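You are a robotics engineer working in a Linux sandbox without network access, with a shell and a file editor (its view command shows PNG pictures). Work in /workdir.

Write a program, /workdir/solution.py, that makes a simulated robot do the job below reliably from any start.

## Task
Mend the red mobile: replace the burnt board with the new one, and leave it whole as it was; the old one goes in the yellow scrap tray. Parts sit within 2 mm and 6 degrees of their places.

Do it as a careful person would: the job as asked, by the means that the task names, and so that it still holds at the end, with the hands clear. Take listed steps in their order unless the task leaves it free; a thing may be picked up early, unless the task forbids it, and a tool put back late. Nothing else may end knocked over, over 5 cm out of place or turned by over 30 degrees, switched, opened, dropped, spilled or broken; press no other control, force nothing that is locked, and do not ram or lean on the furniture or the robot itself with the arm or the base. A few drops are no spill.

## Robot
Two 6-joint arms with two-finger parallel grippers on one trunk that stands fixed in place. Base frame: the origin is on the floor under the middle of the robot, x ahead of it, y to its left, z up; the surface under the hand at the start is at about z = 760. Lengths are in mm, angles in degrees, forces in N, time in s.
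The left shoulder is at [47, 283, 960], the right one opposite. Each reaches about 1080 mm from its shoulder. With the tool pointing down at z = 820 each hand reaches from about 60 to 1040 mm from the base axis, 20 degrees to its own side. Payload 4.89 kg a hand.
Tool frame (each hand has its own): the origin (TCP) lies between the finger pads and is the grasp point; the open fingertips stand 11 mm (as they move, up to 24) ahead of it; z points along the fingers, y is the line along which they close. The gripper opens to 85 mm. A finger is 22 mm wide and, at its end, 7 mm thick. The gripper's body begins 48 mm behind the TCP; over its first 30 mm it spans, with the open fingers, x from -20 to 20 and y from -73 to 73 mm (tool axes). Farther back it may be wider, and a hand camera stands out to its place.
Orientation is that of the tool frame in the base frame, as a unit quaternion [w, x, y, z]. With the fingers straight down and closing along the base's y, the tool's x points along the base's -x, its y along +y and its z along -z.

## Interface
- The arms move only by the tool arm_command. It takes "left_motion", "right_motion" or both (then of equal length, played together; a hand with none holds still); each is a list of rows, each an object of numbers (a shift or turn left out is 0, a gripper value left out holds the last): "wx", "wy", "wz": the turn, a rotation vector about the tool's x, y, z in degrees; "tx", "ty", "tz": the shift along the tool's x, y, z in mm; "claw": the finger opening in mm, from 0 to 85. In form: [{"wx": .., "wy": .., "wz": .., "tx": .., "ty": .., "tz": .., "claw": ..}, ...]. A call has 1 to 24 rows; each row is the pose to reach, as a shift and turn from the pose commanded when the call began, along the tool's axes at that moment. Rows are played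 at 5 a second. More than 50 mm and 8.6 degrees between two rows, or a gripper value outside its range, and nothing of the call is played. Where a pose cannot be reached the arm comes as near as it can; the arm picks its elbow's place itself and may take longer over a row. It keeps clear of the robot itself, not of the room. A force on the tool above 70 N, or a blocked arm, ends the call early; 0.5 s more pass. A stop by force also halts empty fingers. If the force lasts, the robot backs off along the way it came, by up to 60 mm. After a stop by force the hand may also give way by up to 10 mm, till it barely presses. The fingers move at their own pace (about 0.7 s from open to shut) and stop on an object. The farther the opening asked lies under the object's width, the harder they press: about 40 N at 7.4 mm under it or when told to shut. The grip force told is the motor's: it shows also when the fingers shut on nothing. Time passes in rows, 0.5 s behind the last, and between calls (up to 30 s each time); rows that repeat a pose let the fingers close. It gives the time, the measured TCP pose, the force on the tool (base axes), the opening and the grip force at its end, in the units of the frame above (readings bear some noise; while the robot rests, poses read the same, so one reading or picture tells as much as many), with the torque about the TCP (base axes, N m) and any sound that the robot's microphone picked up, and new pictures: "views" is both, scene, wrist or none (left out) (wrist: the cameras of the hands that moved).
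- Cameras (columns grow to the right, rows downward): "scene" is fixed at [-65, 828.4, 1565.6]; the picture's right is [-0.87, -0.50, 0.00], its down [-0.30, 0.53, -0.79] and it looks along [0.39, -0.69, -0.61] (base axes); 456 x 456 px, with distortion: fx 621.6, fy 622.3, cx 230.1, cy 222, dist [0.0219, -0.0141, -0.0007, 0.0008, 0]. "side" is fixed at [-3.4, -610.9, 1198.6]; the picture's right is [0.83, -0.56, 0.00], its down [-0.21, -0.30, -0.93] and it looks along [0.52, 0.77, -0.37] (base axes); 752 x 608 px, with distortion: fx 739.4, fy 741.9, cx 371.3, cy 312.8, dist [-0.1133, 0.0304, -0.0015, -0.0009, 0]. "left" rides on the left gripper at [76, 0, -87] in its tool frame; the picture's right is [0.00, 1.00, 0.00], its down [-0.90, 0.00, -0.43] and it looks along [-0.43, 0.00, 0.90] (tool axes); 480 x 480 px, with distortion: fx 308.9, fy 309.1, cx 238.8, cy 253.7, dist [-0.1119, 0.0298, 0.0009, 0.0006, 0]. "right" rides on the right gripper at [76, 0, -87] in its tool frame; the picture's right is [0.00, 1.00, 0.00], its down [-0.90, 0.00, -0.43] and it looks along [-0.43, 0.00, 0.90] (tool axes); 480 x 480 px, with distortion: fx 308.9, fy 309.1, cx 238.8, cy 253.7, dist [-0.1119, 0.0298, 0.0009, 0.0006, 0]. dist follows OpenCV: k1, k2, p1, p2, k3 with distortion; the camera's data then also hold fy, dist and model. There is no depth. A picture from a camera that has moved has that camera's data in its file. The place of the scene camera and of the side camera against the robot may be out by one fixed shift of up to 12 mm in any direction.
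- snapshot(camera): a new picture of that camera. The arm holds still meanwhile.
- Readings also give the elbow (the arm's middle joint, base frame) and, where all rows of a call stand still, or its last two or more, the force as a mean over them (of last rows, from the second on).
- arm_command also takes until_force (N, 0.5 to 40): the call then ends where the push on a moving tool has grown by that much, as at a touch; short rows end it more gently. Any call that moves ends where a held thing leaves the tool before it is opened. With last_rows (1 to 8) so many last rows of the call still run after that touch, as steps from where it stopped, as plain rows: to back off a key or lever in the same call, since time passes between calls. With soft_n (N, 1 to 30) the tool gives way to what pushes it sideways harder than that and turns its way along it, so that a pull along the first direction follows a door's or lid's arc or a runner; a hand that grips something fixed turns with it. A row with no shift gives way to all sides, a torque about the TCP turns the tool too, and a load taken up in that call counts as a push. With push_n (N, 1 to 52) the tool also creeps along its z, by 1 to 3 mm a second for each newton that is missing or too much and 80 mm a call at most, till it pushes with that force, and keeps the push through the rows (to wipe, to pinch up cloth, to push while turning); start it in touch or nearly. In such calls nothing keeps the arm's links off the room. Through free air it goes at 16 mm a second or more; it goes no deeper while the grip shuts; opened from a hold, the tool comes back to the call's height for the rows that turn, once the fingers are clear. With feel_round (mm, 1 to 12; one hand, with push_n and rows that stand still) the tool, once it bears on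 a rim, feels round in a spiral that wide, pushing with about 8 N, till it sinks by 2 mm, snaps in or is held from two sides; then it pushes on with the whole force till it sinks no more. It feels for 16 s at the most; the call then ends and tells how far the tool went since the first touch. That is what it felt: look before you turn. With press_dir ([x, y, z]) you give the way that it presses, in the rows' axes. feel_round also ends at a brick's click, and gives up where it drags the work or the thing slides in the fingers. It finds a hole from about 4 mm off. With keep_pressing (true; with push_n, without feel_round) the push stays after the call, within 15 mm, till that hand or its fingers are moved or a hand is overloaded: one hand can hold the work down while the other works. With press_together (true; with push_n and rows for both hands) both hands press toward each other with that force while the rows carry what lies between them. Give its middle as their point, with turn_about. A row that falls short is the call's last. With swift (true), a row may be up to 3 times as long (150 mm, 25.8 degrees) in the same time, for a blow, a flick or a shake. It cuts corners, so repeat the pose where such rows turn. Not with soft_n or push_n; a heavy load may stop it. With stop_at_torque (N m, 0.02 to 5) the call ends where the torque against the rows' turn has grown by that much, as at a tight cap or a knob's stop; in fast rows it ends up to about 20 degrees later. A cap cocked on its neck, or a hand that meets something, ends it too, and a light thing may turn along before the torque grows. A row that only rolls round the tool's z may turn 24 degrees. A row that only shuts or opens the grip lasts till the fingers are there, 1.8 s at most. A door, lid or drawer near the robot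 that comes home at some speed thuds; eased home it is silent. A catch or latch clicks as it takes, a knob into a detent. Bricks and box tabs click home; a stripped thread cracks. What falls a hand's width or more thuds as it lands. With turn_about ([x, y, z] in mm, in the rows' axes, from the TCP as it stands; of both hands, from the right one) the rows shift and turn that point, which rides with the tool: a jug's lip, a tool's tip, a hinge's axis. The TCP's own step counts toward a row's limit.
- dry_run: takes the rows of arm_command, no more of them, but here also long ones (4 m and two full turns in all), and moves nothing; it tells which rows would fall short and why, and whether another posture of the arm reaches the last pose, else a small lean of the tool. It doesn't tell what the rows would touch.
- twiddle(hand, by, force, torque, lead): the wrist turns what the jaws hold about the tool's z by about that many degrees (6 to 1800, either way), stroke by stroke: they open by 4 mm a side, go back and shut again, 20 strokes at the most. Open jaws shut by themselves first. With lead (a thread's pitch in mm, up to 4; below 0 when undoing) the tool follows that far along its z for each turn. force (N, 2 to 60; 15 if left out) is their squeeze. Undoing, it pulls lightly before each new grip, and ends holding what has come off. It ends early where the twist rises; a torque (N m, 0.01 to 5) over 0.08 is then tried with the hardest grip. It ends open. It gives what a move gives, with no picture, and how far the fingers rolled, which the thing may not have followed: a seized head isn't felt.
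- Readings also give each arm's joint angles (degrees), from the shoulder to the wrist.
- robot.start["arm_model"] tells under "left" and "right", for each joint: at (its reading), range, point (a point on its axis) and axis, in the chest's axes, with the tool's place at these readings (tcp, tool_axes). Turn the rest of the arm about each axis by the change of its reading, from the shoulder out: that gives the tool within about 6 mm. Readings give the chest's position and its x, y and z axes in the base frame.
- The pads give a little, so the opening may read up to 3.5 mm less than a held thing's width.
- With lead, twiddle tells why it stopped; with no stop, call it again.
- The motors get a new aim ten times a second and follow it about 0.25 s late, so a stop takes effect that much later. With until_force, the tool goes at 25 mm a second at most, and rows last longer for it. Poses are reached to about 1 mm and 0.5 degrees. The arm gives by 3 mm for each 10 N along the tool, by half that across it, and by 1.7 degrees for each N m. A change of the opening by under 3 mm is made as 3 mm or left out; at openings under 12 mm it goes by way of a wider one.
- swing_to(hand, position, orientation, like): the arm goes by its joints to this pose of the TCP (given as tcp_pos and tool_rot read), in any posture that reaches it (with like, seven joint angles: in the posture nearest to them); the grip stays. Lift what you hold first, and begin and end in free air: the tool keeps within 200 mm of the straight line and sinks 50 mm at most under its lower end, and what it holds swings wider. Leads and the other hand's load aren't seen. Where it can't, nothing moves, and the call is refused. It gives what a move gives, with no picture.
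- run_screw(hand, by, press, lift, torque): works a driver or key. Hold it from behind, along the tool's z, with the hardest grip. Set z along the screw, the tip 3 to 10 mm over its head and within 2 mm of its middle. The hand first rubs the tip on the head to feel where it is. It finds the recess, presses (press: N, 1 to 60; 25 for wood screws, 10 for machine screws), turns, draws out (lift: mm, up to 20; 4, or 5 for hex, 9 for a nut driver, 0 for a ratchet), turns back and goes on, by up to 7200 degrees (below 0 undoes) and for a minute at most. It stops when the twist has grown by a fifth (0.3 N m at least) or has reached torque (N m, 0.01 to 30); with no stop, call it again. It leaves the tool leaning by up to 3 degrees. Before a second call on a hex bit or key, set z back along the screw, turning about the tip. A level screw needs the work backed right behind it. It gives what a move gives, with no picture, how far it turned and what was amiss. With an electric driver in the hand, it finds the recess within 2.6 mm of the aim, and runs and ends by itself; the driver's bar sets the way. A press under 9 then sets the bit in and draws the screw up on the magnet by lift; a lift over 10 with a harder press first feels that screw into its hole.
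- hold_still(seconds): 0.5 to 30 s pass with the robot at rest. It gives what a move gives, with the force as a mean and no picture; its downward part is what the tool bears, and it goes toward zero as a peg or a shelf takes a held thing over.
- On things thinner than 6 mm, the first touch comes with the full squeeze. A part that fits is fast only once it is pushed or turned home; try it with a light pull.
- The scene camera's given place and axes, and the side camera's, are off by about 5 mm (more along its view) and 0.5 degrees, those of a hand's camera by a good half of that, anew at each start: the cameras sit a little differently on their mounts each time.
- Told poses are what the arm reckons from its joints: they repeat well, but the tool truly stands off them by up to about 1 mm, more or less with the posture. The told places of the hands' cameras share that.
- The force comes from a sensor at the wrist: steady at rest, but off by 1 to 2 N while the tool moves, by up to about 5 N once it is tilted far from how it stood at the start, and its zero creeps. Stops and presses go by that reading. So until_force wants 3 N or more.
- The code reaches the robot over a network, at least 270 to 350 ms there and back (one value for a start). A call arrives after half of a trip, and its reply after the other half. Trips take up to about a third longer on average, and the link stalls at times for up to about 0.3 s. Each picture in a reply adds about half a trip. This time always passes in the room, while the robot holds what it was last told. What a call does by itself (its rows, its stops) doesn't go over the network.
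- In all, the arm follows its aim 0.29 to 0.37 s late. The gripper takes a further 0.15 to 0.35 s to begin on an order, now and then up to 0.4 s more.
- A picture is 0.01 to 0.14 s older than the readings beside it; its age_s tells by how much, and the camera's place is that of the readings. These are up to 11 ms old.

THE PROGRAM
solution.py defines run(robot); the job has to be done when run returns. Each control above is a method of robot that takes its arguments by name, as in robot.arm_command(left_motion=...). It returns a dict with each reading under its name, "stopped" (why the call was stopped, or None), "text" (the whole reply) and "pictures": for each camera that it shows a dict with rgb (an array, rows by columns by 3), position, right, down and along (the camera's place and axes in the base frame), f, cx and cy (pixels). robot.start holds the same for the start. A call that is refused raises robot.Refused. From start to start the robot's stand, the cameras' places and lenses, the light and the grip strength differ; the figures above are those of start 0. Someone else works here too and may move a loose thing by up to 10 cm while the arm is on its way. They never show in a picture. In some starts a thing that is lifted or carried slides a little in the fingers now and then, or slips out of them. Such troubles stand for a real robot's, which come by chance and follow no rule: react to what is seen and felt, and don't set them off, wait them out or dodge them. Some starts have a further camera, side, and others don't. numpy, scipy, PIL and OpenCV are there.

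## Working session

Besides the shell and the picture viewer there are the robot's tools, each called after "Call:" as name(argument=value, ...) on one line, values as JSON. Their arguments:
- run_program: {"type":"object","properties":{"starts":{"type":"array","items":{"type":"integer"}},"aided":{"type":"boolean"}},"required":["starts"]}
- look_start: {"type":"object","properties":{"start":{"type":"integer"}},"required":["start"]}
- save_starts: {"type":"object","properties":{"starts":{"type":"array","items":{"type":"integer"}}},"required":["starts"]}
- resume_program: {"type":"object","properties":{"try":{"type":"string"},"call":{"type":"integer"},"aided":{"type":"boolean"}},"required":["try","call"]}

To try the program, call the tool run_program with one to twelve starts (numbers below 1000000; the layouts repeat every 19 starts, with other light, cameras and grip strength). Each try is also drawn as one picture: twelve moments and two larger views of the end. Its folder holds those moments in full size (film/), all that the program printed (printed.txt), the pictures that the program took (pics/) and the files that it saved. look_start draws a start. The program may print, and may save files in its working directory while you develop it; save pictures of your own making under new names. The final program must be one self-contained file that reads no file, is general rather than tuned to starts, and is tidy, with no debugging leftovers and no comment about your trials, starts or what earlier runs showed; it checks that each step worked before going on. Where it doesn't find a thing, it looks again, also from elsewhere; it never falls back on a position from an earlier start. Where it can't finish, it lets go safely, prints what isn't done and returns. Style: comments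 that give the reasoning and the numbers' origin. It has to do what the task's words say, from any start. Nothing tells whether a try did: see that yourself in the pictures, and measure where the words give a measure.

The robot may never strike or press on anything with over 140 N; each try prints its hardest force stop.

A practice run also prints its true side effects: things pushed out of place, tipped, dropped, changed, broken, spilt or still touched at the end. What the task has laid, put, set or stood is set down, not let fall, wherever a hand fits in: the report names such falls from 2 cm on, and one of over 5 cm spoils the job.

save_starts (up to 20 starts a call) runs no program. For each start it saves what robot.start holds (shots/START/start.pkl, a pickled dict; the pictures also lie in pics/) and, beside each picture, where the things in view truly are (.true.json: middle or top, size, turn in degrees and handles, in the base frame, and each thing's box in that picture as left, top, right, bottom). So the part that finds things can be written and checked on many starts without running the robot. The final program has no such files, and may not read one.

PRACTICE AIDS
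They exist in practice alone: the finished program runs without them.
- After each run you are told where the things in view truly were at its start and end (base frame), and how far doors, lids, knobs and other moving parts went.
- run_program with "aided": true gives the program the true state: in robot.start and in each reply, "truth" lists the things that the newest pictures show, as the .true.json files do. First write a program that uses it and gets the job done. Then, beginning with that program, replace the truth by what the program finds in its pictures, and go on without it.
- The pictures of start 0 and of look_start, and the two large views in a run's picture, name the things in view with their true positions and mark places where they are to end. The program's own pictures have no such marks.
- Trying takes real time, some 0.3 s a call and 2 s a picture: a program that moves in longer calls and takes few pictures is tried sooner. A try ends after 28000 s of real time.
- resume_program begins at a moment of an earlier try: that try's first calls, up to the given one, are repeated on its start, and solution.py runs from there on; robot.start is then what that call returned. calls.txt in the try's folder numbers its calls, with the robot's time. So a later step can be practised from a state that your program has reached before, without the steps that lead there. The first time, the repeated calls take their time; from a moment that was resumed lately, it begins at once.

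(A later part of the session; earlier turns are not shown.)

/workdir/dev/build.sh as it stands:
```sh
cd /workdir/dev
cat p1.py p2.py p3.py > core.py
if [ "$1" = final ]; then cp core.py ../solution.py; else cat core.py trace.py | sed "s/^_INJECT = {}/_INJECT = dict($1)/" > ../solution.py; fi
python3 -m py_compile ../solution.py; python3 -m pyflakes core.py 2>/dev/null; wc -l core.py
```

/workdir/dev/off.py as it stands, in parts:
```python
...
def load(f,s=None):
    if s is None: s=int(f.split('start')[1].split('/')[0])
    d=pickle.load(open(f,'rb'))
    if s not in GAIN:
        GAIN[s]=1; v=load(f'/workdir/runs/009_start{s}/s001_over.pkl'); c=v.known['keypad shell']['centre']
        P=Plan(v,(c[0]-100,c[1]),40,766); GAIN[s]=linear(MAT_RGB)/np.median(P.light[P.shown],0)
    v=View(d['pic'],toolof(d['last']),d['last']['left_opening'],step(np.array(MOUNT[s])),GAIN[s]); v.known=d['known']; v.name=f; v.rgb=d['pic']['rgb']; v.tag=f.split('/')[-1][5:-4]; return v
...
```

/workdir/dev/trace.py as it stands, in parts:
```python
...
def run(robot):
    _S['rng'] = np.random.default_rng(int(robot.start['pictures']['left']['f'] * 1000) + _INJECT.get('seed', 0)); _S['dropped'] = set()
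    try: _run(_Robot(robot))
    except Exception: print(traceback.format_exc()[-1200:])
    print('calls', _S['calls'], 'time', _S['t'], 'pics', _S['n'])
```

```bash
cd /workdir; sed -n '/INJECT drop cover/,$p' runs/025_start111/trace.txt | grep -v "view_phone\|fit n334\|fit n236" | cut -c1-160 | head -110
```

```text
 40  73.4      INJECT drop cover 0.58 [391.6, -46.7, 826.4] 38.7
 40  73.4    TROUBLE set_down the held thing left the tool
 40  73.4  > let_go ()
 41  82.0          . {} [391.6, -46.7, 826.4] F [0.8, 0.2, 0.0] op 48.9 g 0.0  
 42  83.5    > locate (cover)
 44  85.2            TRUTH small battery [455.0, -30.0, 791.0] 0.0 0 [788.0, 794.0]
 44  85.2            TRUTH aerial clip [455.0, 8.0, 793.0] 0.0 0 [790.0, 796.0]
 44  85.2            TRUTH battery cover [394.0, -48.0, 780.0] 2.0 21 [766.0, 793.0]
 44  85.2            TRUTH burnt board [455.0, -22.0, 790.0] 0.0 0 [786.0, 794.0]
 46  87.3         fit n130 (v13 v14) q 0.12 [-6.33 -0.54 -1.99 -1.62  1.19  1.29] -> [385.0 -47.2 800.7 y1.3 t2.0]
 46  87.3         fit n130 (v13 v14) q 0.24 [ -0.06  -0.88 -20.66  -2.97  -2.95   1.13] -> [391.3 -47.5 782.0 y1.0 t4.2]
 46  87.3         fit n130 (v13 v14) q 0.11 [ -3.74   1.02 -10.81  -2.71   1.43   4.77] -> [387.6 -43.4 792.3 y4.8 t9.3]
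 46  87.3         fit n130 (v13 v14) q 0.31 [  0.73   3.5  -21.44   8.65  -7.21   0.34] -> [392.1 -47.7 781.0 y0.8 t7.9]
 46  87.3         fit n130 (v13 v14) q 0.35 [-0.14 -0.09 -9.02 -0.96  9.76  1.56] -> [388.4 -46.7 794.1 y1.8 t27.8]
 46  87.3         fit n130 (v13 v14) q 0.35 [ -0.14   0.04 -11.97  -2.04   5.37   2.38] -> [394.9 -46.6 791.2 y1.7 t12.8]
 46  87.3      < measure (cover (v13 v14) [391.3 -46.7 802.7 y-0.1 t0.0]) = None
 46  87.3      > search (cover [391.3 -46.7 802.7 y-0.1 t0.0])
 48  90.5        < spot (v15 cover -0.05 (0 12 24)) = (0.86 [394.0 -48.4 777.7 y5.9 t0.0])
 48  90.5      < search  = [394.0 -48.4 777.7 y5.9 t0.0]
 52  97.2         fit n130 (v16 v17) q 0.24 [-0.43  1.88  0.17  1.68 -8.25 -3.5 ] -> [393.4 -46.6 777.9 y2.6 t8.4]
 52  97.2         fit n130 (v16 v17) q 0.89 [  2.54   1.19  -2.64  -0.36 -20.45  -4.21] -> [396.4 -47.0 775.1 y1.8 t20.4]
 52  97.2      < measure (cover (v16 v17) [394.0 -48.4 777.7 y5.9 t0.0]) = [396.4 -47.0 775.1 y1.8 t20.4]
 52  97.2    < locate  = [396.4 -47.0 775.1 y1.8 t20.4]
 52  97.2  > lay_aside (cover)
 52  97.2    > free_place (cover [354.9 -74.3 765.7 y-0.0 t0.0])
 54 100.0    < free_place  = [314.9 -74.3 765.7 y-0.0 t0.0]
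 54 100.0    > pick (cover)
 54 100.0      > locate (cover)
 58 105.4           fit n130 (v19 v20) q 0.92 [-0.08 -0.35 -0.74 -0.31  0.47  0.09] -> [396.6 -47.3 774.3 y1.7 t20.0]
 58 105.4        < measure (cover (v19 v20) [396.4 -47.0 775.1 y1.8 t20.4]) = [396.6 -47.3 774.3 y1.7 t20.0]
 58 105.4      < locate  = [396.6 -47.3 774.3 y1.7 t20.0]
 61 112.8            . {'until_force': 3.0} [388.6, -47.5, 796.7] F [-0.6, 0.9, 1.4] op 56.7 g 0.1  
 62 112.8         fit n130 (v21) q 0.91 [-0.11 -0.27  0.18 -0.02 -0.01  0.06] -> [396.4 -47.6 774.5 y1.8 t20.0]
 63 115.3            . {} [388.5, -47.5, 796.7] F [-0.4, 1.0, 1.4] op 46.8 g 30.7  
 64 117.7    > set_down ([314.9 -74.3 765.7 y-0.0 t0.0])
 68 127.2            . {'until_force': 3.0} [314.8, -74.3, 790.4] F [0.2, 0.3, 0.8] op 46.8 g 30.8 stopped in row 12 (left hand): the force on the tool changed 
 69 128.9            . {} [314.8, -74.3, 790.5] F [0.3, 0.4, 0.6] op 56.7 g 0.1  
 70 130.8  > lay_aside (aerial clip)
 70 130.8    > free_place (aerial clip [365.0 15.7 765.7 y-0.0 t0.0])
 73 135.1            TRUTH battery cover [315.0, -75.0, 772.0] 0.0 0 [766.0, 777.0]
 73 135.1    < free_place  = [365.0 15.7 765.7 y-0.0 t0.0]
 73 135.1    > pick (aerial clip)
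 73 135.1      > locate (aerial clip)
 73 135.1        > is_seated (aerial clip)
 77 140.0             fit n58 (v23 v24) q 1.00 [-0.01  0.01  0.54 -0.49  0.69 -0.25] -> [455.0 8.4 790.2 y-0.4 t0.8]
 77 140.0        < is_seated  = True
 77 140.0      < locate  = [455.0 8.5 789.5 y-0.1 t0.0]
 80 147.3            . {'until_force': 3.0} [454.9, 10.4, 814.4] F [0.3, -0.4, 0.8] op 42.9 g 0.1  
 81 147.3         fit n58 (v25) q 0.84 [-0.02 -0.53  0.05 -0.05 -0.   -0.18] -> [455.0 7.9 789.6 y-0.3 t0.1]
 82 149.9            . {} [455.0, 10.3, 814.5] F [0.3, -0.1, 0.9] op 33.3 g 34.5  
 83 152.3            . {} [455.2, 10.0, 822.2] F [0.4, 0.0, -0.5] op 33.3 g 34.1  pop
 83 152.3    > set_down ([365.0 15.7 765.7 y-0.0 t0.0])
 87 153.8      INJECT drop aerial clip 0.42 [417.4, 13.3, 827.0] 25.2
 87 153.8    TROUBLE set_down the held thing left the tool
 87 153.8  > let_go ()
 88 161.6          . {} [417.4, 13.3, 827.0] F [1.0, -0.3, 0.1] op 35.1 g 0.1  
 89 163.1    > locate (aerial clip)
 91 165.4            TRUTH aerial clip [385.0, 12.0, 769.0] -1.0 180 [766.0, 772.0]
 93 167.6         fit n58 (v26 v27) q 0.14 [-1.25  0.09  1.    0.58 -1.47 -0.03] -> [416.1 11.0 803.1 y-0.3 t1.6]
 93 167.6         fit n58 (v26 v27) q 0.12 [-1.03  0.06  0.11  2.13 -3.53  0.27] -> [416.3 11.0 802.2 y0.0 t4.1]
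 93 167.6         fit n58 (v26 v27) q 0.12 [-1.82  1.91 -0.83  3.63  1.04 -1.54] -> [415.6 13.0 801.6 y-1.9 t15.6]
 93 167.6         fit n58 (v26 v27) q 0.12 [-0.85 -1.57  0.95  2.97 -4.06  0.59] -> [416.5 9.6 803.3 y0.4 t9.9]
 93 167.6         fit n58 (v26 v27) q 0.10 [ -1.89  -0.73  -1.25   1.13 -13.93  -0.99] -> [415.2 10.2 801.4 y-1.5 t4.2]
 93 167.6         fit n58 (v26 v27) q 0.12 [-0.73 -1.14 -1.94 -1.19  7.57  1.49] -> [417.3 9.8 800.0 y0.9 t10.5]
 93 167.6      < measure (aerial clip (v26 v27) [417.4 10.9 802.1 y-0.3 t0.1]) = None
 93 167.6      > search (aerial clip [417.4 10.9 802.1 y-0.3 t0.1])
 95 170.5        < spot (v28 aerial clip -0.29 (0 12 24)) = (0.96 [384.4 13.8 765.7 y-0.3 t0.0])
 95 170.5      < search  = [384.4 13.8 765.7 y-0.3 t0.0]
 99 176.9         fit n58 (v29 v30) q 0.91 [ 0.21  0.87  0.35  4.17 -0.63 -0.3 ] -> [384.6 14.7 766.1 y-0.6 t4.2]
 99 176.9         fit n58 (v29 v30) q 0.83 [-0.06 -0.65  0.    0.01 -0.    0.07] -> [384.6 14.0 765.7 y-0.5 t0.0]
 99 176.9      < measure (aerial clip (v29 v30) [384.4 13.8 765.7 y-0.3 t0.0]) = [384.6 14.0 765.7 y-0.5 t0.0]
 99 176.9    < locate  = [384.6 14.0 765.7 y-0.5 t0.0]
 99 176.9  > lay_aside (aerial clip)
 99 176.9    > free_place (aerial clip [365.0 15.6 765.7 y-0.1 t0.0])
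101 179.8    < free_place  = [365.1 45.6 765.7 y-0.1 t0.0]
101 179.8    > pick (aerial clip)
101 179.8      > locate (aerial clip)
105 184.9           fit n58 (v32 v33) q 0.90 [ 0.1   0.56  0.67  4.49 -0.67 -0.49] -> [384.7 14.6 766.4 y-1.0 t4.6]
105 184.9           fit n58 (v32 v33) q 0.90 [-0.09 -0.8   0.01  0.01 -0.   -0.2 ] -> [384.6 13.8 765.7 y-1.2 t0.0]
105 184.9        < measure (aerial clip (v32 v33) [384.6 14.0 765.7 y-0.5 t0.0]) = [384.6 13.8 765.7 y-1.2 t0.0]
105 184.9      < locate  = [384.6 13.8 765.7 y-1.2 t0.0]
108 191.2            . {'until_force': 3.0} [384.6, 15.4, 797.8] F [0.5, 0.2, 0.6] op 43.2 g 0.1 stopped in row 5 (left hand): the force on the tool changed by 
109 191.2         fit n58 (v34) q 0.83 [ 0.25  0.85 -0.02  0.04  0.   -0.15] -> [384.8 14.6 765.7 y-1.3 t0.1]
109 191.2      > drag (aerial clip)
109 191.2        > free_place (aerial clip [384.6 13.8 765.7 y-1.2 t0.0])
112 195.9        < free_place  = [375.2 44.0 765.7 y-1.2 t0.0]
112 195.9        > probe (aerial clip [384.6 13.8 765.7 y-1.2 t0.0])
115 204.6                . {'until_force': 3.0} [385.0, 16.0, 792.5] F [0.8, 0.2, 0.5] op 0.0 g 31.5  
115 204.6        TROUBLE probe the aerial clip isn't felt where it is seen
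115 204.6  > let_go ()
116 206.1          . {} [385.3, 16.0, 792.4] F [0.9, 0.5, 2.4] op 9.9 g 0.0  
117 208.1  > lay_aside (aerial clip)
117 208.1    > free_place (aerial clip [365.0 15.6 765.7 y-0.1 t0.0])
119 210.2    < free_place  = [365.1 45.6 765.7 y-0.1 t0.0]
119 210.2    > pick (aerial clip)
119 210.2      > locate (aerial clip)
123 215.1           fit n58 (v37 v38) q 0.91 [-0.06  0.92  1.01  4.77 -0.5   0.35] -> [384.5 14.7 766.7 y-0.8 t4.8]
123 215.1           fit n58 (v37 v38) q 0.55 [-0.21 -0.9   0.01  0.01 -0.   -0.05] -> [384.3 13.8 765.7 y-0.8 t0.0]
123 215.1        < measure (aerial clip (v37 v38) [384.6 13.8 765.7 y-1.2 t0.0]) = [384.3 13.8 765.7 y-0.8 t0.0]
123 215.1      < locate  = [384.3 13.8 765.7 y-0.8 t0.0]
126 222.0            . {'until_force': 3.0} [384.2, 15.5, 798.2] F [0.7, -0.3, 1.2] op 42.9 g 0.0 stopped in row 4 (left hand): the force on the tool changed by
127 222.0         fit n58 (v39) q 0.81 [ 0.25  0.72 -0.02  0.04  0.   -0.02] -> [384.5 14.5 765.7 y-0.9 t0.1]
127 222.0      > drag (aerial clip)
127 222.0        > free_place (aerial clip [384.3 13.8 765.7 y-0.8 t0.0])
130 226.8        < free_place  = [374.7 43.9 765.7 y-0.8 t0.0]
130 226.8        > probe (aerial clip [384.3 13.8 765.7 y-0.8 t0.0])
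133 235.4                . {'until_force': 3.0} [384.3, 16.6, 792.4] F [0.4, 0.0, 0.5] op 0.0 g 28.4  
133 235.4        TROUBLE probe the aerial clip isn't felt where it is seen
133 235.4  > let_go ()
134 237.1          . {} [384.3, 16.5, 792.5] F [0.4, 0.0, 0.7] op 9.9 g 0.1  
```

```bash
cd /workdir; grep -h "INJECT\|TRUTH aerial" runs/025_start112/trace.txt | head -5; cat > dev/crop.py <<'EOF'
import sys,pickle,cv2,numpy as np
d=sys.argv[1]; ims=[]
for n in sys.argv[2].split(','):
    s=pickle.load(open('/workdir/runs/%s/v%03d.pkl'%(d,int(n)),'rb')); im=np.asarray(s['pic']['rgb'])[...,::-1]
    if len(sys.argv)>3:
        x0,y0,w=map(int,sys.argv[3].split(',')); im=cv2.resize(im[y0:y0+w,x0:x0+w],(480,480),interpolation=cv2.INTER_CUBIC)
    ims.append(im)
cv2.imwrite('/workdir/z.png',np.hstack(ims))
EOF
python3 dev/crop.py 025_start111 32,33,34 120,140,240
```

```text
 40  68.8      INJECT drop cover 0.58 [397.2, -47.6, 826.3] 38.8
 44  79.3            TRUTH aerial clip [455.0, 8.0, 793.0] 0.0 0 [790.0, 796.0]
 87 145.8      INJECT drop aerial clip 0.42 [417.3, 12.9, 826.9] 25.2
 91 156.7            TRUTH aerial clip [385.0, 10.0, 769.0] 1.0 180 [766.0, 772.0]
137 229.2            TRUTH aerial clip [386.0, 10.0, 769.0] 1.0 180 [766.0, 772.0]
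```

View /workdir/z.png

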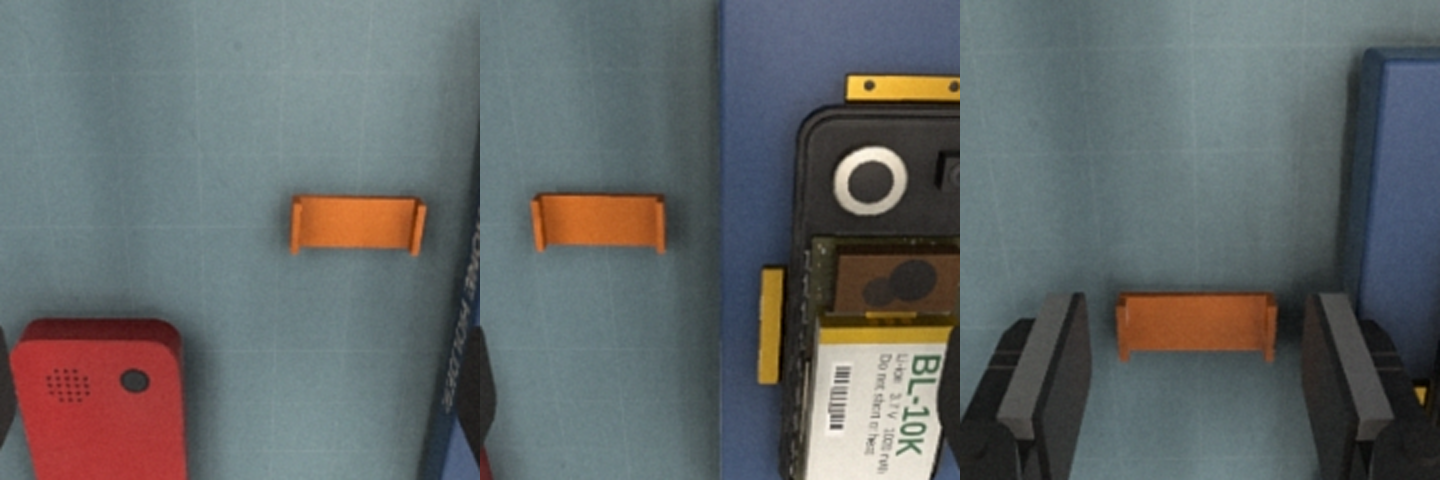

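```bash
cd /workdir/dev; sed -i "s/int(robot.start\['pictures'\]\['left'\]\['f'\] \* 1000)/int(np.asarray(robot.start['pictures']['left']['rgb']).sum())/" trace.py; sh build.sh; grep -n "default_rng(int" ../solution.py | cut -c1-150
```

```text
917 core.py
1015:    _S['rng'] = np.random.default_rng(int(np.asarray(robot.start['pictures']['left']['rgb']).sum()) + _INJECT.get('seed', 0)); _S['dropped'] = se
```

Call:
run_program(starts=[0,1,2,4,5,7,8,9,10,11,13,14], aided=true)

```text
start 0: the program ran to its end; ended at 443 s after 244 calls; force stops 0; side effects: none; picture: runs/026_start0/film.png
truly, at the start (base frame, mm): new board middle [415.0, 215.0, 777.0], turned -90.0 degrees; keypad shell middle [405.0, 40.0, 787.0], turned -90.0 degrees; battery cover middle [405.0, 40.0, 792.0], turned -90.0 degrees; yellow scrap tray top [395.0, -165.0, 770.0], turned -90.0 degrees; leaflet middle [595.0, 80.0, 893.0], turned -90.0 degrees; suction cup middle [600.0, 340.0, 781.0], turned 90.0 degrees; scrap tray middle [395.0, -165.0, 775.0], turned -90.0 degrees; phone holder middle [405.0, 33.0, 775.0], turned -90.0 degrees; precision screwdriver middle [736.0, -177.0, 770.0], turned 61.0 degrees; screwdriver swivel cap middle [766.0, -125.0, 770.0], turned to -0.0 degrees (shut 0.0, open 360.0); cleaning brush middle [762.0, -217.0, 772.0], turned 63.0 degrees; job board middle [355.0, 40.0, 766.0], turned -90.0 degrees; inner frame middle [785.0, -58.0, 766.0], turned -1.0 degrees; back cover middle [789.0, -55.0, 761.0], turned 1.0 degrees; pry tool middle [824.0, -160.0, 763.0], turned 54.0 degrees; sim card middle [730.0, -355.0, 762.0], turned 92.0 degrees
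truly, at the end (base frame, mm): new board middle [404.0, 29.0, 790.0], turned -89.0 degrees; keypad shell middle [404.0, 41.0, 787.0], turned -89.0 degrees; battery cover middle [404.0, 41.0, 792.0], turned -89.0 degrees; burnt board middle [395.0, -167.0, 774.0], turned -89.0 degrees; yellow scrap tray top [395.0, -165.0, 770.0], turned -90.0 degrees; scrap tray middle [395.0, -165.0, 775.0], turned -90.0 degrees; phone holder middle [404.0, 34.0, 775.0], turned -89.0 degrees; job board middle [355.0, 40.0, 766.0], turned -90.0 degrees; leaflet middle [595.0, 80.0, 893.0], turned -90.0 degrees; picture frame strut middle [425.0, -626.0, 798.0], turned to 0.0 degrees (shut -88.0, open 0.0); picture frame middle [503.0, -626.0, 818.0], turned 90.0 degrees; precision screwdriver middle [736.0, -177.0, 770.0], turned 61.0 degrees; screwdriver swivel cap middle [766.0, -125.0, 770.0], turned to -0.0 degrees (shut 0.0, open 360.0); cleaning brush middle [762.0, -217.0, 772.0], turned 63.0 degrees; inner frame middle [785.0, -58.0, 766.0], turned -1.0 degrees; sim card middle [730.0, -355.0, 762.0], turned 92.0 degrees
truly, parts that move: screwdriver swivel cap turns from 0 (shut) to 360 (open) degrees: -0 at the start, -0 to -0 on the way, -0 at the end; picture frame strut turns from -88 (shut) to 0 (open) degrees: 0 at the start, 0 to 0 on the way, 0 at the end
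The mobile is mended.
calls 244 time 441.9 pics 68

start 1: the program ran to its end; ended at 430 s after 243 calls; force stops 0; side effects: none; picture: runs/026_start1/film.png
truly, at the start (base frame, mm): new board middle [515.0, 115.0, 777.0], turned -90.0 degrees; keypad shell middle [505.0, -60.0, 787.0], turned -90.0 degrees; battery cover middle [505.0, -60.0, 792.0], turned -90.0 degrees; yellow scrap tray top [495.0, -265.0, 770.0], turned -90.0 degrees; leaflet middle [695.0, -20.0, 893.0], turned -90.0 degrees; suction cup middle [700.0, 240.0, 781.0], turned 90.0 degrees; phone holder middle [505.0, -67.0, 775.0], turned -90.0 degrees; job board middle [455.0, -60.0, 766.0], turned -90.0 degrees; scrap tray middle [495.0, -265.0, 775.0], turned -90.0 degrees; precision screwdriver middle [836.0, -277.0, 770.0], turned 61.0 degrees; cleaning brush middle [862.0, -317.0, 772.0], turned 63.0 degrees; screwdriver swivel cap middle [866.0, -225.0, 770.0], turned to -0.0 degrees (shut 0.0, open 360.0); sim card middle [830.0, -455.0, 762.0], turned 92.0 degrees; sim card middle [830.0, -476.0, 762.0], turned -177.0 degrees; inner frame middle [885.0, -158.0, 766.0], turned -1.0 degrees; sim tray middle [837.0, -498.0, 765.0], turned 95.0 degrees
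truly, at the end (base frame, mm): new board middle [505.0, -72.0, 790.0], turned -90.0 degrees; keypad shell middle [505.0, -60.0, 787.0], turned -90.0 degrees; battery cover middle [505.0, -60.0, 792.0], turned -90.0 degrees; burnt board middle [494.0, -265.0, 774.0], turned -90.0 degrees; yellow scrap tray top [495.0, -265.0, 770.0], turned -90.0 degrees; scrap tray middle [495.0, -265.0, 775.0], turned -90.0 degrees; phone holder middle [505.0, -67.0, 775.0], turned -90.0 degrees; job board middle [455.0, -60.0, 766.0], turned -90.0 degrees; leaflet middle [695.0, -20.0, 893.0], turned -90.0 degrees; precision screwdriver middle [836.0, -277.0, 770.0], turned 61.0 degrees; picture frame strut middle [525.0, -726.0, 798.0], turned to 0.0 degrees (shut -88.0, open 0.0); screwdriver swivel cap middle [866.0, -225.0, 770.0], turned to -0.0 degrees (shut 0.0, open 360.0); cleaning brush middle [862.0, -317.0, 772.0], turned 63.0 degrees; inner frame middle [885.0, -158.0, 766.0], turned -1.0 degrees; picture frame middle [603.0, -726.0, 818.0], turned 90.0 degrees; back cover middle [889.0, -155.0, 761.0], turned 1.0 degrees
truly, parts that move: screwdriver swivel cap turns from 0 (shut) to 360 (open) degrees: -0 at the start, -0 to -0 on the way, -0 at the end; picture frame strut turns from -88 (shut) to 0 (open) degrees: 0 at the start, 0 to 0 on the way, 0 at the end
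The mobile is mended.
calls 243 time 429.8 pics 67

start 2: the program ran to its end; ended at 417 s after 245 calls; force stops 0; side effects: none; picture: runs/026_start2/film.png
truly, at the start (base frame, mm): new board middle [465.0, 115.0, 777.0], turned -90.0 degrees; keypad shell middle [455.0, -60.0, 787.0], turned -90.0 degrees; battery cover middle [455.0, -60.0, 792.0], turned -90.0 degrees; yellow scrap tray top [445.0, -265.0, 770.0], turned -90.0 degrees; suction cup middle [650.0, 240.0, 781.0], turned 90.0 degrees; warming plate power key middle [755.0, 420.0, 793.0], slid to -0.0 (shut 0.0, open 2.0); leaflet middle [645.0, -20.0, 893.0], turned -90.0 degrees; warming plate middle [685.0, 500.0, 794.0], turned 90.0 degrees; magnifying glass middle [845.0, 410.0, 769.0], turned 98.0 degrees; sim card middle [780.0, -455.0, 762.0], turned 92.0 degrees; cleaning brush middle [812.0, -317.0, 772.0], turned 63.0 degrees; scrap tray middle [445.0, -265.0, 775.0], turned -90.0 degrees; sim card middle [780.0, -476.0, 762.0], turned -177.0 degrees; volume key middle [763.0, -507.0, 763.0], turned 67.0 degrees; precision screwdriver middle [786.0, -277.0, 770.0], turned 61.0 degrees; sim tray middle [787.0, -498.0, 765.0], turned 95.0 degrees
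truly, at the end (base frame, mm): new board middle [455.0, -72.0, 790.0], turned -90.0 degrees; keypad shell middle [455.0, -60.0, 787.0], turned -90.0 degrees; battery cover middle [455.0, -60.0, 792.0], turned -90.0 degrees; burnt board middle [446.0, -268.0, 774.0], turned -90.0 degrees; yellow scrap tray top [445.0, -265.0, 770.0], turned -90.0 degrees; scrap tray middle [445.0, -265.0, 775.0], turned -90.0 degrees; phone holder middle [455.0, -67.0, 775.0], turned -90.0 degrees; job board middle [405.0, -60.0, 766.0], turned -90.0 degrees; leaflet middle [645.0, -20.0, 893.0], turned -90.0 degrees; picture frame strut middle [475.0, -726.0, 798.0], turned to 0.0 degrees (shut -88.0, open 0.0); precision screwdriver middle [786.0, -277.0, 770.0], turned 61.0 degrees; picture frame middle [553.0, -726.0, 818.0], turned 90.0 degrees; screwdriver swivel cap middle [816.0, -225.0, 770.0], turned to -0.0 degrees (shut 0.0, open 360.0); cleaning brush middle [812.0, -317.0, 772.0], turned 63.0 degrees; inner frame middle [835.0, -158.0, 766.0], turned -1.0 degrees; sim card middle [780.0, -455.0, 762.0], turned 92.0 degrees
truly, parts that move: warming plate power key slides from 0 (shut) to 2 (open) mm: -0 at the start, -0 to -0 on the way, -0 at the end; warming plate heat dial turns from 0 (shut) to 240 (open) degrees: 0 at the start, 0 to 0 on the way, 0 at the end; screwdriver swivel cap turns from 0 (shut) to 360 (open) degrees: -0 at the start, -0 to -0 on the way, -0 at the end; picture frame strut turns from -88 (shut) to 0 (open) degrees: 0 at the start, 0 to 0 on the way, 0 at the end
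The mobile is mended.
calls 245 time 416.5 pics 67

start 4: the program ran to its end; ended at 444 s after 245 calls; force stops 0; side effects: none; picture: runs/026_start4/film.png
truly, at the start (base frame, mm): new board middle [465.0, 165.0, 777.0], turned -90.0 degrees; keypad shell middle [455.0, -10.0, 787.0], turned -90.0 degrees; battery cover middle [455.0, -10.0, 792.0], turned -90.0 degrees; yellow scrap tray top [445.0, -215.0, 770.0], turned -90.0 degrees; scrap tray middle [445.0, -215.0, 775.0], turned -90.0 degrees; suction cup middle [650.0, 290.0, 781.0], turned 90.0 degrees; leaflet middle [645.0, 30.0, 893.0], turned -90.0 degrees; phone holder middle [455.0, -17.0, 775.0], turned -90.0 degrees; job board middle [405.0, -10.0, 766.0], turned -90.0 degrees; precision screwdriver middle [786.0, -228.0, 770.0], turned 60.0 degrees; cleaning brush middle [812.0, -267.0, 772.0], turned 63.0 degrees; screwdriver swivel cap middle [816.0, -175.0, 770.0], turned to -0.0 degrees (shut 0.0, open 360.0); warming plate middle [685.0, 550.0, 794.0], turned 90.0 degrees
truly, at the end (base frame, mm): new board middle [455.0, -22.0, 790.0], turned -90.0 degrees; keypad shell middle [455.0, -10.0, 787.0], turned -90.0 degrees; battery cover middle [455.0, -10.0, 792.0], turned -90.0 degrees; burnt board middle [443.0, -218.0, 774.0], turned -91.0 degrees; yellow scrap tray top [445.0, -215.0, 770.0], turned -90.0 degrees; scrap tray middle [445.0, -215.0, 775.0], turned -90.0 degrees; phone holder middle [455.0, -18.0, 775.0], turned -90.0 degrees; job board middle [405.0, -10.0, 766.0], turned -90.0 degrees; leaflet middle [645.0, 30.0, 893.0], turned -90.0 degrees; picture frame strut middle [475.0, -676.0, 798.0], turned to 0.0 degrees (shut -88.0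, open 0.0); picture frame middle [553.0, -676.0, 818.0], turned 90.0 degrees; cleaning brush middle [812.0, -267.0, 772.0], turned 63.0 degrees; inner frame middle [834.0, -108.0, 766.0], turned -1.0 degrees; back cover middle [839.0, -105.0, 761.0], turned 0.0 degrees; sim card middle [780.0, -426.0, 762.0], turned -177.0 degrees
truly, parts that move: screwdriver swivel cap turns from 0 (shut) to 360 (open) degrees: -0 at the start, -0 to -0 on the way, -0 at the end; picture frame strut turns from -88 (shut) to 0 (open) degrees: 0 at the start, 0 to 0 on the way, 0 at the end
The mobile is mended.
calls 245 time 443.1 pics 67

start 5: the program ran to its end; ended at 428 s after 244 calls; force stops 0; side effects: none; picture: runs/026_start5/film.png
truly, at the start (base frame, mm): new board middle [415.0, 215.0, 777.0], turned -90.0 degrees; keypad shell middle [405.0, 40.0, 787.0], turned -90.0 degrees; battery cover middle [405.0, 40.0, 792.0], turned -90.0 degrees; yellow scrap tray top [395.0, -165.0, 770.0], turned -90.0 degrees; suction cup middle [600.0, 340.0, 781.0], turned 90.0 degrees; warming plate middle [635.0, 600.0, 794.0], turned 90.0 degrees; magnifying glass middle [795.0, 510.0, 769.0], turned 98.0 degrees; leaflet middle [595.0, 80.0, 893.0], turned -90.0 degrees; precision screwdriver middle [736.0, -178.0, 770.0], turned 60.0 degrees; cleaning brush middle [762.0, -217.0, 772.0], turned 63.0 degrees; screwdriver swivel cap middle [766.0, -125.0, 770.0], turned to -0.0 degrees (shut 0.0, open 360.0); swollen battery middle [925.0, 349.0, 764.0], turned 98.0 degrees; warming plate heat dial middle [714.0, 677.0, 788.0], turned to 0.0 degrees (shut 0.0, open 240.0); sim card middle [730.0, -355.0, 762.0], turned 92.0 degrees; glued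 back cover middle [925.0, 500.0, 768.0], turned 94.0 degrees; inner frame middle [784.0, -58.0, 766.0], turned -1.0 degrees
truly, at the end (base frame, mm): new board middle [405.0, 28.0, 790.0], turned -90.0 degrees; keypad shell middle [405.0, 40.0, 787.0], turned -90.0 degrees; battery cover middle [405.0, 40.0, 792.0], turned -90.0 degrees; burnt board middle [395.0, -168.0, 774.0], turned -90.0 degrees; yellow scrap tray top [395.0, -165.0, 770.0], turned -90.0 degrees; scrap tray middle [395.0, -165.0, 775.0], turned -90.0 degrees; phone holder middle [405.0, 32.0, 775.0], turned -90.0 degrees; job board middle [355.0, 40.0, 766.0], turned -90.0 degrees; leaflet middle [595.0, 80.0, 893.0], turned -90.0 degrees; picture frame strut middle [425.0, -626.0, 798.0], turned to 0.0 degrees (shut -88.0, open 0.0); picture frame middle [503.0, -626.0, 818.0], turned 90.0 degrees; precision screwdriver middle [736.0, -178.0, 770.0], turned 60.0 degrees; screwdriver swivel cap middle [766.0, -125.0, 770.0], turned to -0.0 degrees (shut 0.0, open 360.0); cleaning brush middle [762.0, -217.0, 772.0], turned 63.0 degrees; inner frame middle [784.0, -58.0, 766.0], turned -1.0 degrees; sim card middle [730.0, -355.0, 762.0], turned 92.0 degrees
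truly, parts that move: screwdriver swivel cap turns from 0 (shut) to 360 (open) degrees: -0 at the start, -0 to -0 on the way, -0 at the end; warming plate heat dial turns from 0 (shut) to 240 (open) degrees: 0 at the start, 0 to 0 on the way, 0 at the end; picture frame strut turns from -88 (shut) to 0 (open) degrees: 0 at the start, 0 to 0 on the way, 0 at the end
The mobile is mended.
calls 244 time 427.2 pics 67

start 7: the program ran to its end; ended at 438 s after 243 calls; force stops 0; side effects: none; picture: runs/026_start7/film.png
truly, at the start (base frame, mm): new board middle [465.0, 115.0, 777.0], turned -90.0 degrees; keypad shell middle [455.0, -60.0, 787.0], turned -90.0 degrees; battery cover middle [455.0, -60.0, 792.0], turned -90.0 degrees; yellow scrap tray top [445.0, -265.0, 770.0], turned -90.0 degrees; scrap tray middle [445.0, -265.0, 775.0], turned -90.0 degrees; leaflet middle [645.0, -20.0, 893.0], turned -90.0 degrees; phone holder middle [455.0, -67.0, 775.0], turned -90.0 degrees; suction cup middle [650.0, 240.0, 781.0], turned 90.0 degrees; precision screwdriver middle [786.0, -278.0, 770.0], turned 60.0 degrees; cleaning brush middle [812.0, -317.0, 772.0], turned 63.0 degrees; job board middle [405.0, -60.0, 766.0], turned -90.0 degrees; screwdriver swivel cap middle [816.0, -225.0, 770.0], turned to -0.0 degrees (shut 0.0, open 360.0); inner frame middle [834.0, -158.0, 766.0], turned -1.0 degrees; sim tray middle [787.0, -499.0, 765.0], turned 95.0 degrees; back cover middle [839.0, -155.0, 761.0], turned 0.0 degrees; pry tool middle [874.0, -260.0, 763.0], turned 54.0 degrees
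truly, at the end (base frame, mm): new board middle [455.0, -72.0, 790.0], turned -90.0 degrees; keypad shell middle [455.0, -60.0, 787.0], turned -90.0 degrees; battery cover middle [455.0, -60.0, 792.0], turned -90.0 degrees; burnt board middle [445.0, -266.0, 774.0], turned -90.0 degrees; yellow scrap tray top [445.0, -265.0, 770.0], turned -90.0 degrees; scrap tray middle [445.0, -265.0, 775.0], turned -90.0 degrees; phone holder middle [455.0, -68.0, 775.0], turned -90.0 degrees; job board middle [405.0, -60.0, 766.0], turned -90.0 degrees; leaflet middle [645.0, -20.0, 893.0], turned -90.0 degrees; picture frame strut middle [475.0, -726.0, 798.0], turned to 0.0 degrees (shut -88.0, open 0.0); precision screwdriver middle [786.0, -278.0, 770.0], turned 60.0 degrees; picture frame middle [553.0, -726.0, 818.0], turned 90.0 degrees; screwdriver swivel cap middle [816.0, -225.0, 770.0], turned to -0.0 degrees (shut 0.0, open 360.0); cleaning brush middle [812.0, -317.0, 772.0], turned 63.0 degrees; inner frame middle [834.0, -158.0, 766.0], turned -1.0 degrees; sim card middle [780.0, -455.0, 762.0], turned 92.0 degrees
truly, parts that move: screwdriver swivel cap turns from 0 (shut) to 360 (open) degrees: -0 at the start, -0 to -0 on the way, -0 at the end; picture frame strut turns from -88 (shut) to 0 (open) degrees: 0 at the start, 0 to 0 on the way, 0 at the end
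The mobile is mended.
calls 243 time 437.0 pics 67

start 8: the program ran to its end; ended at 421 s after 243 calls; force stops 0; side effects: none; picture: runs/026_start8/film.png
truly, at the start (base frame, mm): new board middle [415.0, 165.0, 777.0], turned -90.0 degrees; keypad shell middle [405.0, -10.0, 787.0], turned -90.0 degrees; battery cover middle [405.0, -10.0, 792.0], turned -90.0 degrees; yellow scrap tray top [395.0, -215.0, 770.0], turned -90.0 degrees; suction cup middle [600.0, 290.0, 781.0], turned 90.0 degrees; sim card middle [730.0, -405.0, 762.0], turned 92.0 degrees; cleaning brush middle [762.0, -267.0, 772.0], turned 63.0 degrees; sim card middle [730.0, -426.0, 762.0], turned -177.0 degrees; volume key middle [712.0, -458.0, 763.0], turned 67.0 degrees; sim tray middle [737.0, -449.0, 765.0], turned 95.0 degrees; fingerprint sensor middle [761.0, -420.0, 763.0], turned 86.0 degrees; leaflet middle [595.0, 30.0, 893.0], turned -90.0 degrees; precision screwdriver middle [736.0, -228.0, 770.0], turned 60.0 degrees; repair mat middle [825.0, -325.0, 762.0], turned 90.0 degrees; speaker cover middle [797.0, -450.0, 763.0], turned 76.0 degrees; screwdriver swivel cap middle [766.0, -175.0, 770.0], turned to -0.0 degrees (shut 0.0, open 360.0)
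truly, at the end (base frame, mm): new board middle [405.0, -22.0, 790.0], turned -90.0 degrees; keypad shell middle [405.0, -10.0, 787.0], turned -90.0 degrees; battery cover middle [405.0, -10.0, 792.0], turned -90.0 degrees; burnt board middle [395.0, -218.0, 774.0], turned -90.0 degrees; yellow scrap tray top [395.0, -215.0, 770.0], turned -90.0 degrees; scrap tray middle [395.0, -215.0, 775.0], turned -90.0 degrees; phone holder middle [405.0, -17.0, 775.0], turned -90.0 degrees; job board middle [355.0, -10.0, 766.0], turned -90.0 degrees; leaflet middle [595.0, 30.0, 893.0], turned -90.0 degrees; picture frame strut middle [425.0, -676.0, 798.0], turned to 0.0 degrees (shut -88.0, open 0.0); picture frame middle [503.0, -676.0, 818.0], turned 90.0 degrees; cleaning brush middle [762.0, -267.0, 772.0], turned 63.0 degrees; inner frame middle [784.0, -108.0, 766.0], turned -1.0 degrees; back cover middle [789.0, -105.0, 761.0], turned 0.0 degrees; sim card middle [730.0, -426.0, 762.0], turned -177.0 degrees
truly, parts that move: screwdriver swivel cap turns from 0 (shut) to 360 (open) degrees: -0 at the start, -0 to -0 on the way, -0 at the end; picture frame strut turns from -88 (shut) to 0 (open) degrees: 0 at the start, 0 to 0 on the way, 0 at the end; warming plate heat dial turns from 0 (shut) to 240 (open) degrees: 0 at the start, 0 to 0 on the way, 0 at the end
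The mobile is mended.
calls 243 time 420.8 pics 67

start 9: the program ran to its end; ended at 446 s after 251 calls; force stops 0; side effects: none; picture: runs/026_start9/film.png
truly, at the start (base frame, mm): new board middle [465.0, 165.0, 777.0], turned -90.0 degrees; keypad shell middle [455.0, -10.0, 787.0], turned -90.0 degrees; battery cover middle [455.0, -10.0, 792.0], turned -90.0 degrees; yellow scrap tray top [445.0, -215.0, 770.0], turned -90.0 degrees; suction cup middle [650.0, 290.0, 781.0], turned 90.0 degrees; warming plate middle [685.0, 550.0, 794.0], turned 90.0 degrees; leaflet middle [645.0, 30.0, 893.0], turned -90.0 degrees; magnifying glass middle [845.0, 460.0, 769.0], turned 98.0 degrees; precision screwdriver middle [786.0, -228.0, 770.0], turned 60.0 degrees; cleaning brush middle [812.0, -267.0, 772.0], turned 63.0 degrees; scrap tray middle [445.0, -215.0, 775.0], turned -90.0 degrees; screwdriver swivel cap middle [816.0, -175.0, 770.0], turned to -0.0 degrees (shut 0.0, open 360.0); sim card middle [780.0, -405.0, 762.0], turned 92.0 degrees; sim card middle [780.0, -426.0, 762.0], turned -177.0 degrees; volume key middle [762.0, -458.0, 763.0], turned 67.0 degrees; sim tray middle [787.0, -449.0, 765.0], turned 95.0 degrees
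truly, at the end (base frame, mm): new board middle [455.0, -22.0, 790.0], turned -90.0 degrees; keypad shell middle [455.0, -10.0, 787.0], turned -90.0 degrees; battery cover middle [455.0, -10.0, 792.0], turned -90.0 degrees; burnt board middle [445.0, -217.0, 774.0], turned -90.0 degrees; yellow scrap tray top [445.0, -215.0, 770.0], turned -90.0 degrees; scrap tray middle [445.0, -215.0, 775.0], turned -90.0 degrees; phone holder middle [455.0, -18.0, 775.0], turned -90.0 degrees; job board middle [405.0, -10.0, 766.0], turned -90.0 degrees; leaflet middle [645.0, 30.0, 893.0], turned -90.0 degrees; picture frame strut middle [475.0, -676.0, 798.0], turned to 0.0 degrees (shut -88.0, open 0.0); inner frame middle [834.0, -108.0, 766.0], turned -1.0 degrees; sim card middle [780.0, -426.0, 762.0], turned -177.0 degrees
truly, parts that move: screwdriver swivel cap turns from 0 (shut) to 360 (open) degrees: -0 at the start, -0 to -0 on the way, -0 at the end; warming plate heat dial turns from 0 (shut) to 240 (open) degrees: 0 at the start, 0 to 0 on the way, 0 at the end; picture frame strut turns from -88 (shut) to 0 (open) degrees: 0 at the start, 0 to 0 on the way, 0 at the end
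Trouble: the mobile has moved.
The mobile is mended.
calls 251 time 445.6 pics 69

start 10: the program ran to its end; ended at 450 s after 271 calls; force stops 0; side effects: none; picture: runs/026_start10/film.png
truly, at the start (base frame, mm): new board middle [515.0, 115.0, 777.0], turned -90.0 degrees; keypad shell middle [505.0, -60.0, 787.0], turned -90.0 degrees; battery cover middle [505.0, -60.0, 792.0], turned -90.0 degrees; yellow scrap tray top [495.0, -265.0, 770.0], turned -90.0 degrees; leaflet middle [695.0, -20.0, 893.0], turned -90.0 degrees; scrap tray middle [495.0, -265.0, 775.0], turned -90.0 degrees; suction cup middle [700.0, 240.0, 781.0], turned 90.0 degrees; phone holder middle [505.0, -67.0, 775.0], turned -90.0 degrees; precision screwdriver middle [836.0, -278.0, 770.0], turned 60.0 degrees; job board middle [455.0, -60.0, 766.0], turned -90.0 degrees; cleaning brush middle [862.0, -317.0, 772.0], turned 63.0 degrees; screwdriver swivel cap middle [866.0, -225.0, 770.0], turned to -0.0 degrees (shut 0.0, open 360.0); sim card middle [830.0, -455.0, 762.0], turned 92.0 degrees; sim card middle [830.0, -476.0, 762.0], turned -177.0 degrees; inner frame middle [884.0, -158.0, 766.0], turned -1.0 degrees; volume key middle [812.0, -508.0, 763.0], turned 67.0 degrees
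truly, at the end (base frame, mm): new board middle [505.0, -72.0, 790.0], turned -90.0 degrees; keypad shell middle [505.0, -60.0, 787.0], turned -90.0 degrees; battery cover middle [505.0, -60.0, 792.0], turned -90.0 degrees; burnt board middle [495.0, -267.0, 774.0], turned -90.0 degrees; yellow scrap tray top [495.0, -265.0, 770.0], turned -90.0 degrees; scrap tray middle [495.0, -265.0, 775.0], turned -90.0 degrees; phone holder middle [505.0, -68.0, 775.0], turned -90.0 degrees; job board middle [455.0, -60.0, 766.0], turned -90.0 degrees; leaflet middle [695.0, -20.0, 893.0], turned -90.0 degrees; precision screwdriver middle [836.0, -278.0, 770.0], turned 60.0 degrees; picture frame strut middle [525.0, -726.0, 798.0], turned to 0.0 degrees (shut -88.0, open 0.0); screwdriver swivel cap middle [866.0, -225.0, 770.0], turned to -0.0 degrees (shut 0.0, open 360.0); cleaning brush middle [862.0, -317.0, 772.0], turned 63.0 degrees; inner frame middle [884.0, -158.0, 766.0], turned -1.0 degrees; picture frame middle [603.0, -726.0, 818.0], turned 90.0 degrees; sim card middle [830.0, -455.0, 762.0], turned 92.0 degrees
truly, parts that move: screwdriver swivel cap turns from 0 (shut) to 360 (open) degrees: -0 at the start, -0 to -0 on the way, -0 at the end; picture frame strut turns from -88 (shut) to 0 (open) degrees: 0 at the start, 0 to 0 on the way, 0 at the end
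Trouble: stopped in row 11 (left hand): the held thing left the tool; the commanded pose is now the measured one.
The mobile is mended.
calls 271 time 449.2 pics 77

start 11: the program ran to its end; ended at 564 s after 324 calls; force stops 0; side effects: none; picture: runs/026_start11/film.png
truly, at the start (base frame, mm): new board middle [465.0, 115.0, 777.0], turned -90.0 degrees; keypad shell middle [455.0, -60.0, 787.0], turned -90.0 degrees; battery cover middle [455.0, -60.0, 792.0], turned -90.0 degrees; yellow scrap tray top [445.0, -265.0, 770.0], turned -90.0 degrees; leaflet middle [645.0, -20.0, 893.0], turned -90.0 degrees; scrap tray middle [445.0, -265.0, 775.0], turned -90.0 degrees; suction cup middle [650.0, 240.0, 781.0], turned 90.0 degrees; sim card middle [780.0, -455.0, 762.0], turned 92.0 degrees; cleaning brush middle [812.0, -317.0, 772.0], turned 63.0 degrees; phone holder middle [455.0, -67.0, 775.0], turned -90.0 degrees; sim card middle [780.0, -476.0, 762.0], turned -177.0 degrees; volume key middle [763.0, -507.0, 763.0], turned 67.0 degrees; precision screwdriver middle [786.0, -277.0, 770.0], turned 61.0 degrees; sim tray middle [787.0, -498.0, 765.0], turned 95.0 degrees; fingerprint sensor middle [811.0, -469.0, 763.0], turned 86.0 degrees; job board middle [405.0, -60.0, 766.0], turned -90.0 degrees
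truly, at the end (base frame, mm): new board middle [455.0, -72.0, 790.0], turned -90.0 degrees; keypad shell middle [455.0, -60.0, 787.0], turned -90.0 degrees; battery cover middle [455.0, -60.0, 792.0], turned -90.0 degrees; burnt board middle [446.0, -267.0, 774.0], turned -90.0 degrees; yellow scrap tray top [445.0, -265.0, 770.0], turned -90.0 degrees; scrap tray middle [445.0, -265.0, 775.0], turned -90.0 degrees; phone holder middle [455.0, -67.0, 775.0], turned -90.0 degrees; job board middle [405.0, -60.0, 766.0], turned -90.0 degrees; leaflet middle [645.0, -20.0, 893.0], turned -90.0 degrees; picture frame strut middle [475.0, -726.0, 798.0], turned to 0.0 degrees (shut -88.0, open 0.0); precision screwdriver middle [786.0, -277.0, 770.0], turned 61.0 degrees; picture frame middle [553.0, -726.0, 818.0], turned 90.0 degrees; screwdriver swivel cap middle [816.0, -225.0, 770.0], turned to -0.0 degrees (shut 0.0, open 360.0); cleaning brush middle [812.0, -317.0, 772.0], turned 63.0 degrees; inner frame middle [835.0, -158.0, 766.0], turned -1.0 degrees; sim card middle [780.0, -455.0, 762.0], turned 92.0 degrees
truly, parts that move: picture frame strut turns from -88 (shut) to 0 (open) degrees: 0 at the start, 0 to 0 on the way, 0 at the end; screwdriver swivel cap turns from 0 (shut) to 360 (open) degrees: -0 at the start, -0 to -0 on the way, -0 at the end
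Trouble: stopped in row 11 (left hand): the held thing left the tool; the commanded pose is now the measured one.
Trouble: stopped in row 5 (left hand): the held thing left the tool; the commanded pose is now the measured one.
Trouble: stopped in row 4 (left hand): the held thing left the tool; the commanded pose is now the measured one.
The mobile is mended.
calls 324 time 563.5 pics 95

start 13: the program ran to its end; ended at 431 s after 242 calls; force stops 0; side effects: none; picture: runs/026_start13/film.png
truly, at the start (base frame, mm): new board middle [465.0, 165.0, 777.0], turned -90.0 degrees; keypad shell middle [455.0, -10.0, 787.0], turned -90.0 degrees; battery cover middle [455.0, -10.0, 792.0], turned -90.0 degrees; yellow scrap tray top [445.0, -215.0, 770.0], turned -90.0 degrees; leaflet middle [645.0, 30.0, 893.0], turned -90.0 degrees; scrap tray middle [445.0, -215.0, 775.0], turned -90.0 degrees; suction cup middle [650.0, 290.0, 781.0], turned 90.0 degrees; precision screwdriver middle [786.0, -228.0, 770.0], turned 60.0 degrees; cleaning brush middle [812.0, -267.0, 772.0], turned 63.0 degrees; sim card middle [780.0, -405.0, 762.0], turned 92.0 degrees; screwdriver swivel cap middle [816.0, -175.0, 770.0], turned to -0.0 degrees (shut 0.0, open 360.0); sim card middle [780.0, -426.0, 762.0], turned -177.0 degrees; phone holder middle [455.0, -17.0, 775.0], turned -90.0 degrees; volume key middle [762.0, -458.0, 763.0], turned 67.0 degrees; repair mat middle [875.0, -325.0, 762.0], turned 90.0 degrees; inner frame middle [834.0, -108.0, 766.0], turned -1.0 degrees
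truly, at the end (base frame, mm): new board middle [455.0, -22.0, 790.0], turned -90.0 degrees; keypad shell middle [455.0, -10.0, 787.0], turned -90.0 degrees; battery cover middle [455.0, -10.0, 792.0], turned -90.0 degrees; burnt board middle [444.0, -218.0, 774.0], turned -90.0 degrees; yellow scrap tray top [445.0, -215.0, 770.0], turned -90.0 degrees; scrap tray middle [445.0, -215.0, 775.0], turned -90.0 degrees; phone holder middle [455.0, -18.0, 775.0], turned -90.0 degrees; job board middle [405.0, -10.0, 766.0], turned -90.0 degrees; leaflet middle [645.0, 30.0, 893.0], turned -90.0 degrees; picture frame strut middle [475.0, -676.0, 798.0], turned to 0.0 degrees (shut -88.0, open 0.0); picture frame middle [553.0, -676.0, 818.0], turned 90.0 degrees; cleaning brush middle [812.0, -267.0, 772.0], turned 63.0 degrees; sim card middle [780.0, -426.0, 762.0], turned -177.0 degrees
truly, parts that move: screwdriver swivel cap turns from 0 (shut) to 360 (open) degrees: -0 at the start, -0 to -0 on the way, -0 at the end; picture frame strut turns from -88 (shut) to 0 (open) degrees: 0 at the start, 0 to 0 on the way, 0 at the end
The mobile is mended.
calls 242 time 430.7 pics 67

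start 14: the program ran to its end; ended at 434 s after 243 calls; force stops 0; side effects: none; picture: runs/026_start14/film.png
truly, at the start (base frame, mm): new board middle [465.0, 165.0, 777.0], turned -90.0 degrees; keypad shell middle [455.0, -10.0, 787.0], turned -90.0 degrees; battery cover middle [455.0, -10.0, 792.0], turned -90.0 degrees; yellow scrap tray top [445.0, -215.0, 770.0], turned -90.0 degrees; leaflet middle [645.0, 30.0, 893.0], turned -90.0 degrees; scrap tray middle [445.0, -215.0, 775.0], turned -90.0 degrees; sim card middle [780.0, -405.0, 762.0], turned 92.0 degrees; volume key middle [763.0, -457.0, 763.0], turned 67.0 degrees; sim card middle [780.0, -426.0, 762.0], turned -177.0 degrees; cleaning brush middle [812.0, -267.0, 772.0], turned 63.0 degrees; sim tray middle [787.0, -448.0, 765.0], turned 95.0 degrees; precision screwdriver middle [786.0, -227.0, 770.0], turned 61.0 degrees; suction cup middle [650.0, 290.0, 781.0], turned 90.0 degrees; phone holder middle [455.0, -17.0, 775.0], turned -90.0 degrees; speaker cover middle [847.0, -450.0, 763.0], turned 76.0 degrees; repair mat middle [875.0, -325.0, 762.0], turned 90.0 degrees
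truly, at the end (base frame, mm): new board middle [455.0, -22.0, 790.0], turned -90.0 degrees; keypad shell middle [455.0, -10.0, 787.0], turned -90.0 degrees; battery cover middle [455.0, -10.0, 792.0], turned -90.0 degrees; burnt board middle [443.0, -218.0, 774.0], turned -90.0 degrees; yellow scrap tray top [445.0, -215.0, 770.0], turned -90.0 degrees; scrap tray middle [445.0, -215.0, 775.0], turned -90.0 degrees; phone holder middle [455.0, -17.0, 775.0], turned -90.0 degrees; job board middle [405.0, -10.0, 766.0], turned -90.0 degrees; leaflet middle [645.0, 30.0, 893.0], turned -90.0 degrees; picture frame strut middle [475.0, -676.0, 798.0], turned to 0.0 degrees (shut -88.0, open 0.0); picture frame middle [553.0, -676.0, 818.0], turned 90.0 degrees; cleaning brush middle [812.0, -267.0, 772.0], turned 63.0 degrees; inner frame middle [835.0, -108.0, 766.0], turned -1.0 degrees; sim card middle [780.0, -405.0, 762.0], turned 92.0 degrees; sim card middle [780.0, -426.0, 762.0], turned -177.0 degrees
truly, parts that move: picture frame strut turns from -88 (shut) to 0 (open) degrees: 0 at the start, 0 to 0 on the way, 0 at the end
The mobile is mended.
calls 243 time 433.1 pics 67
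```

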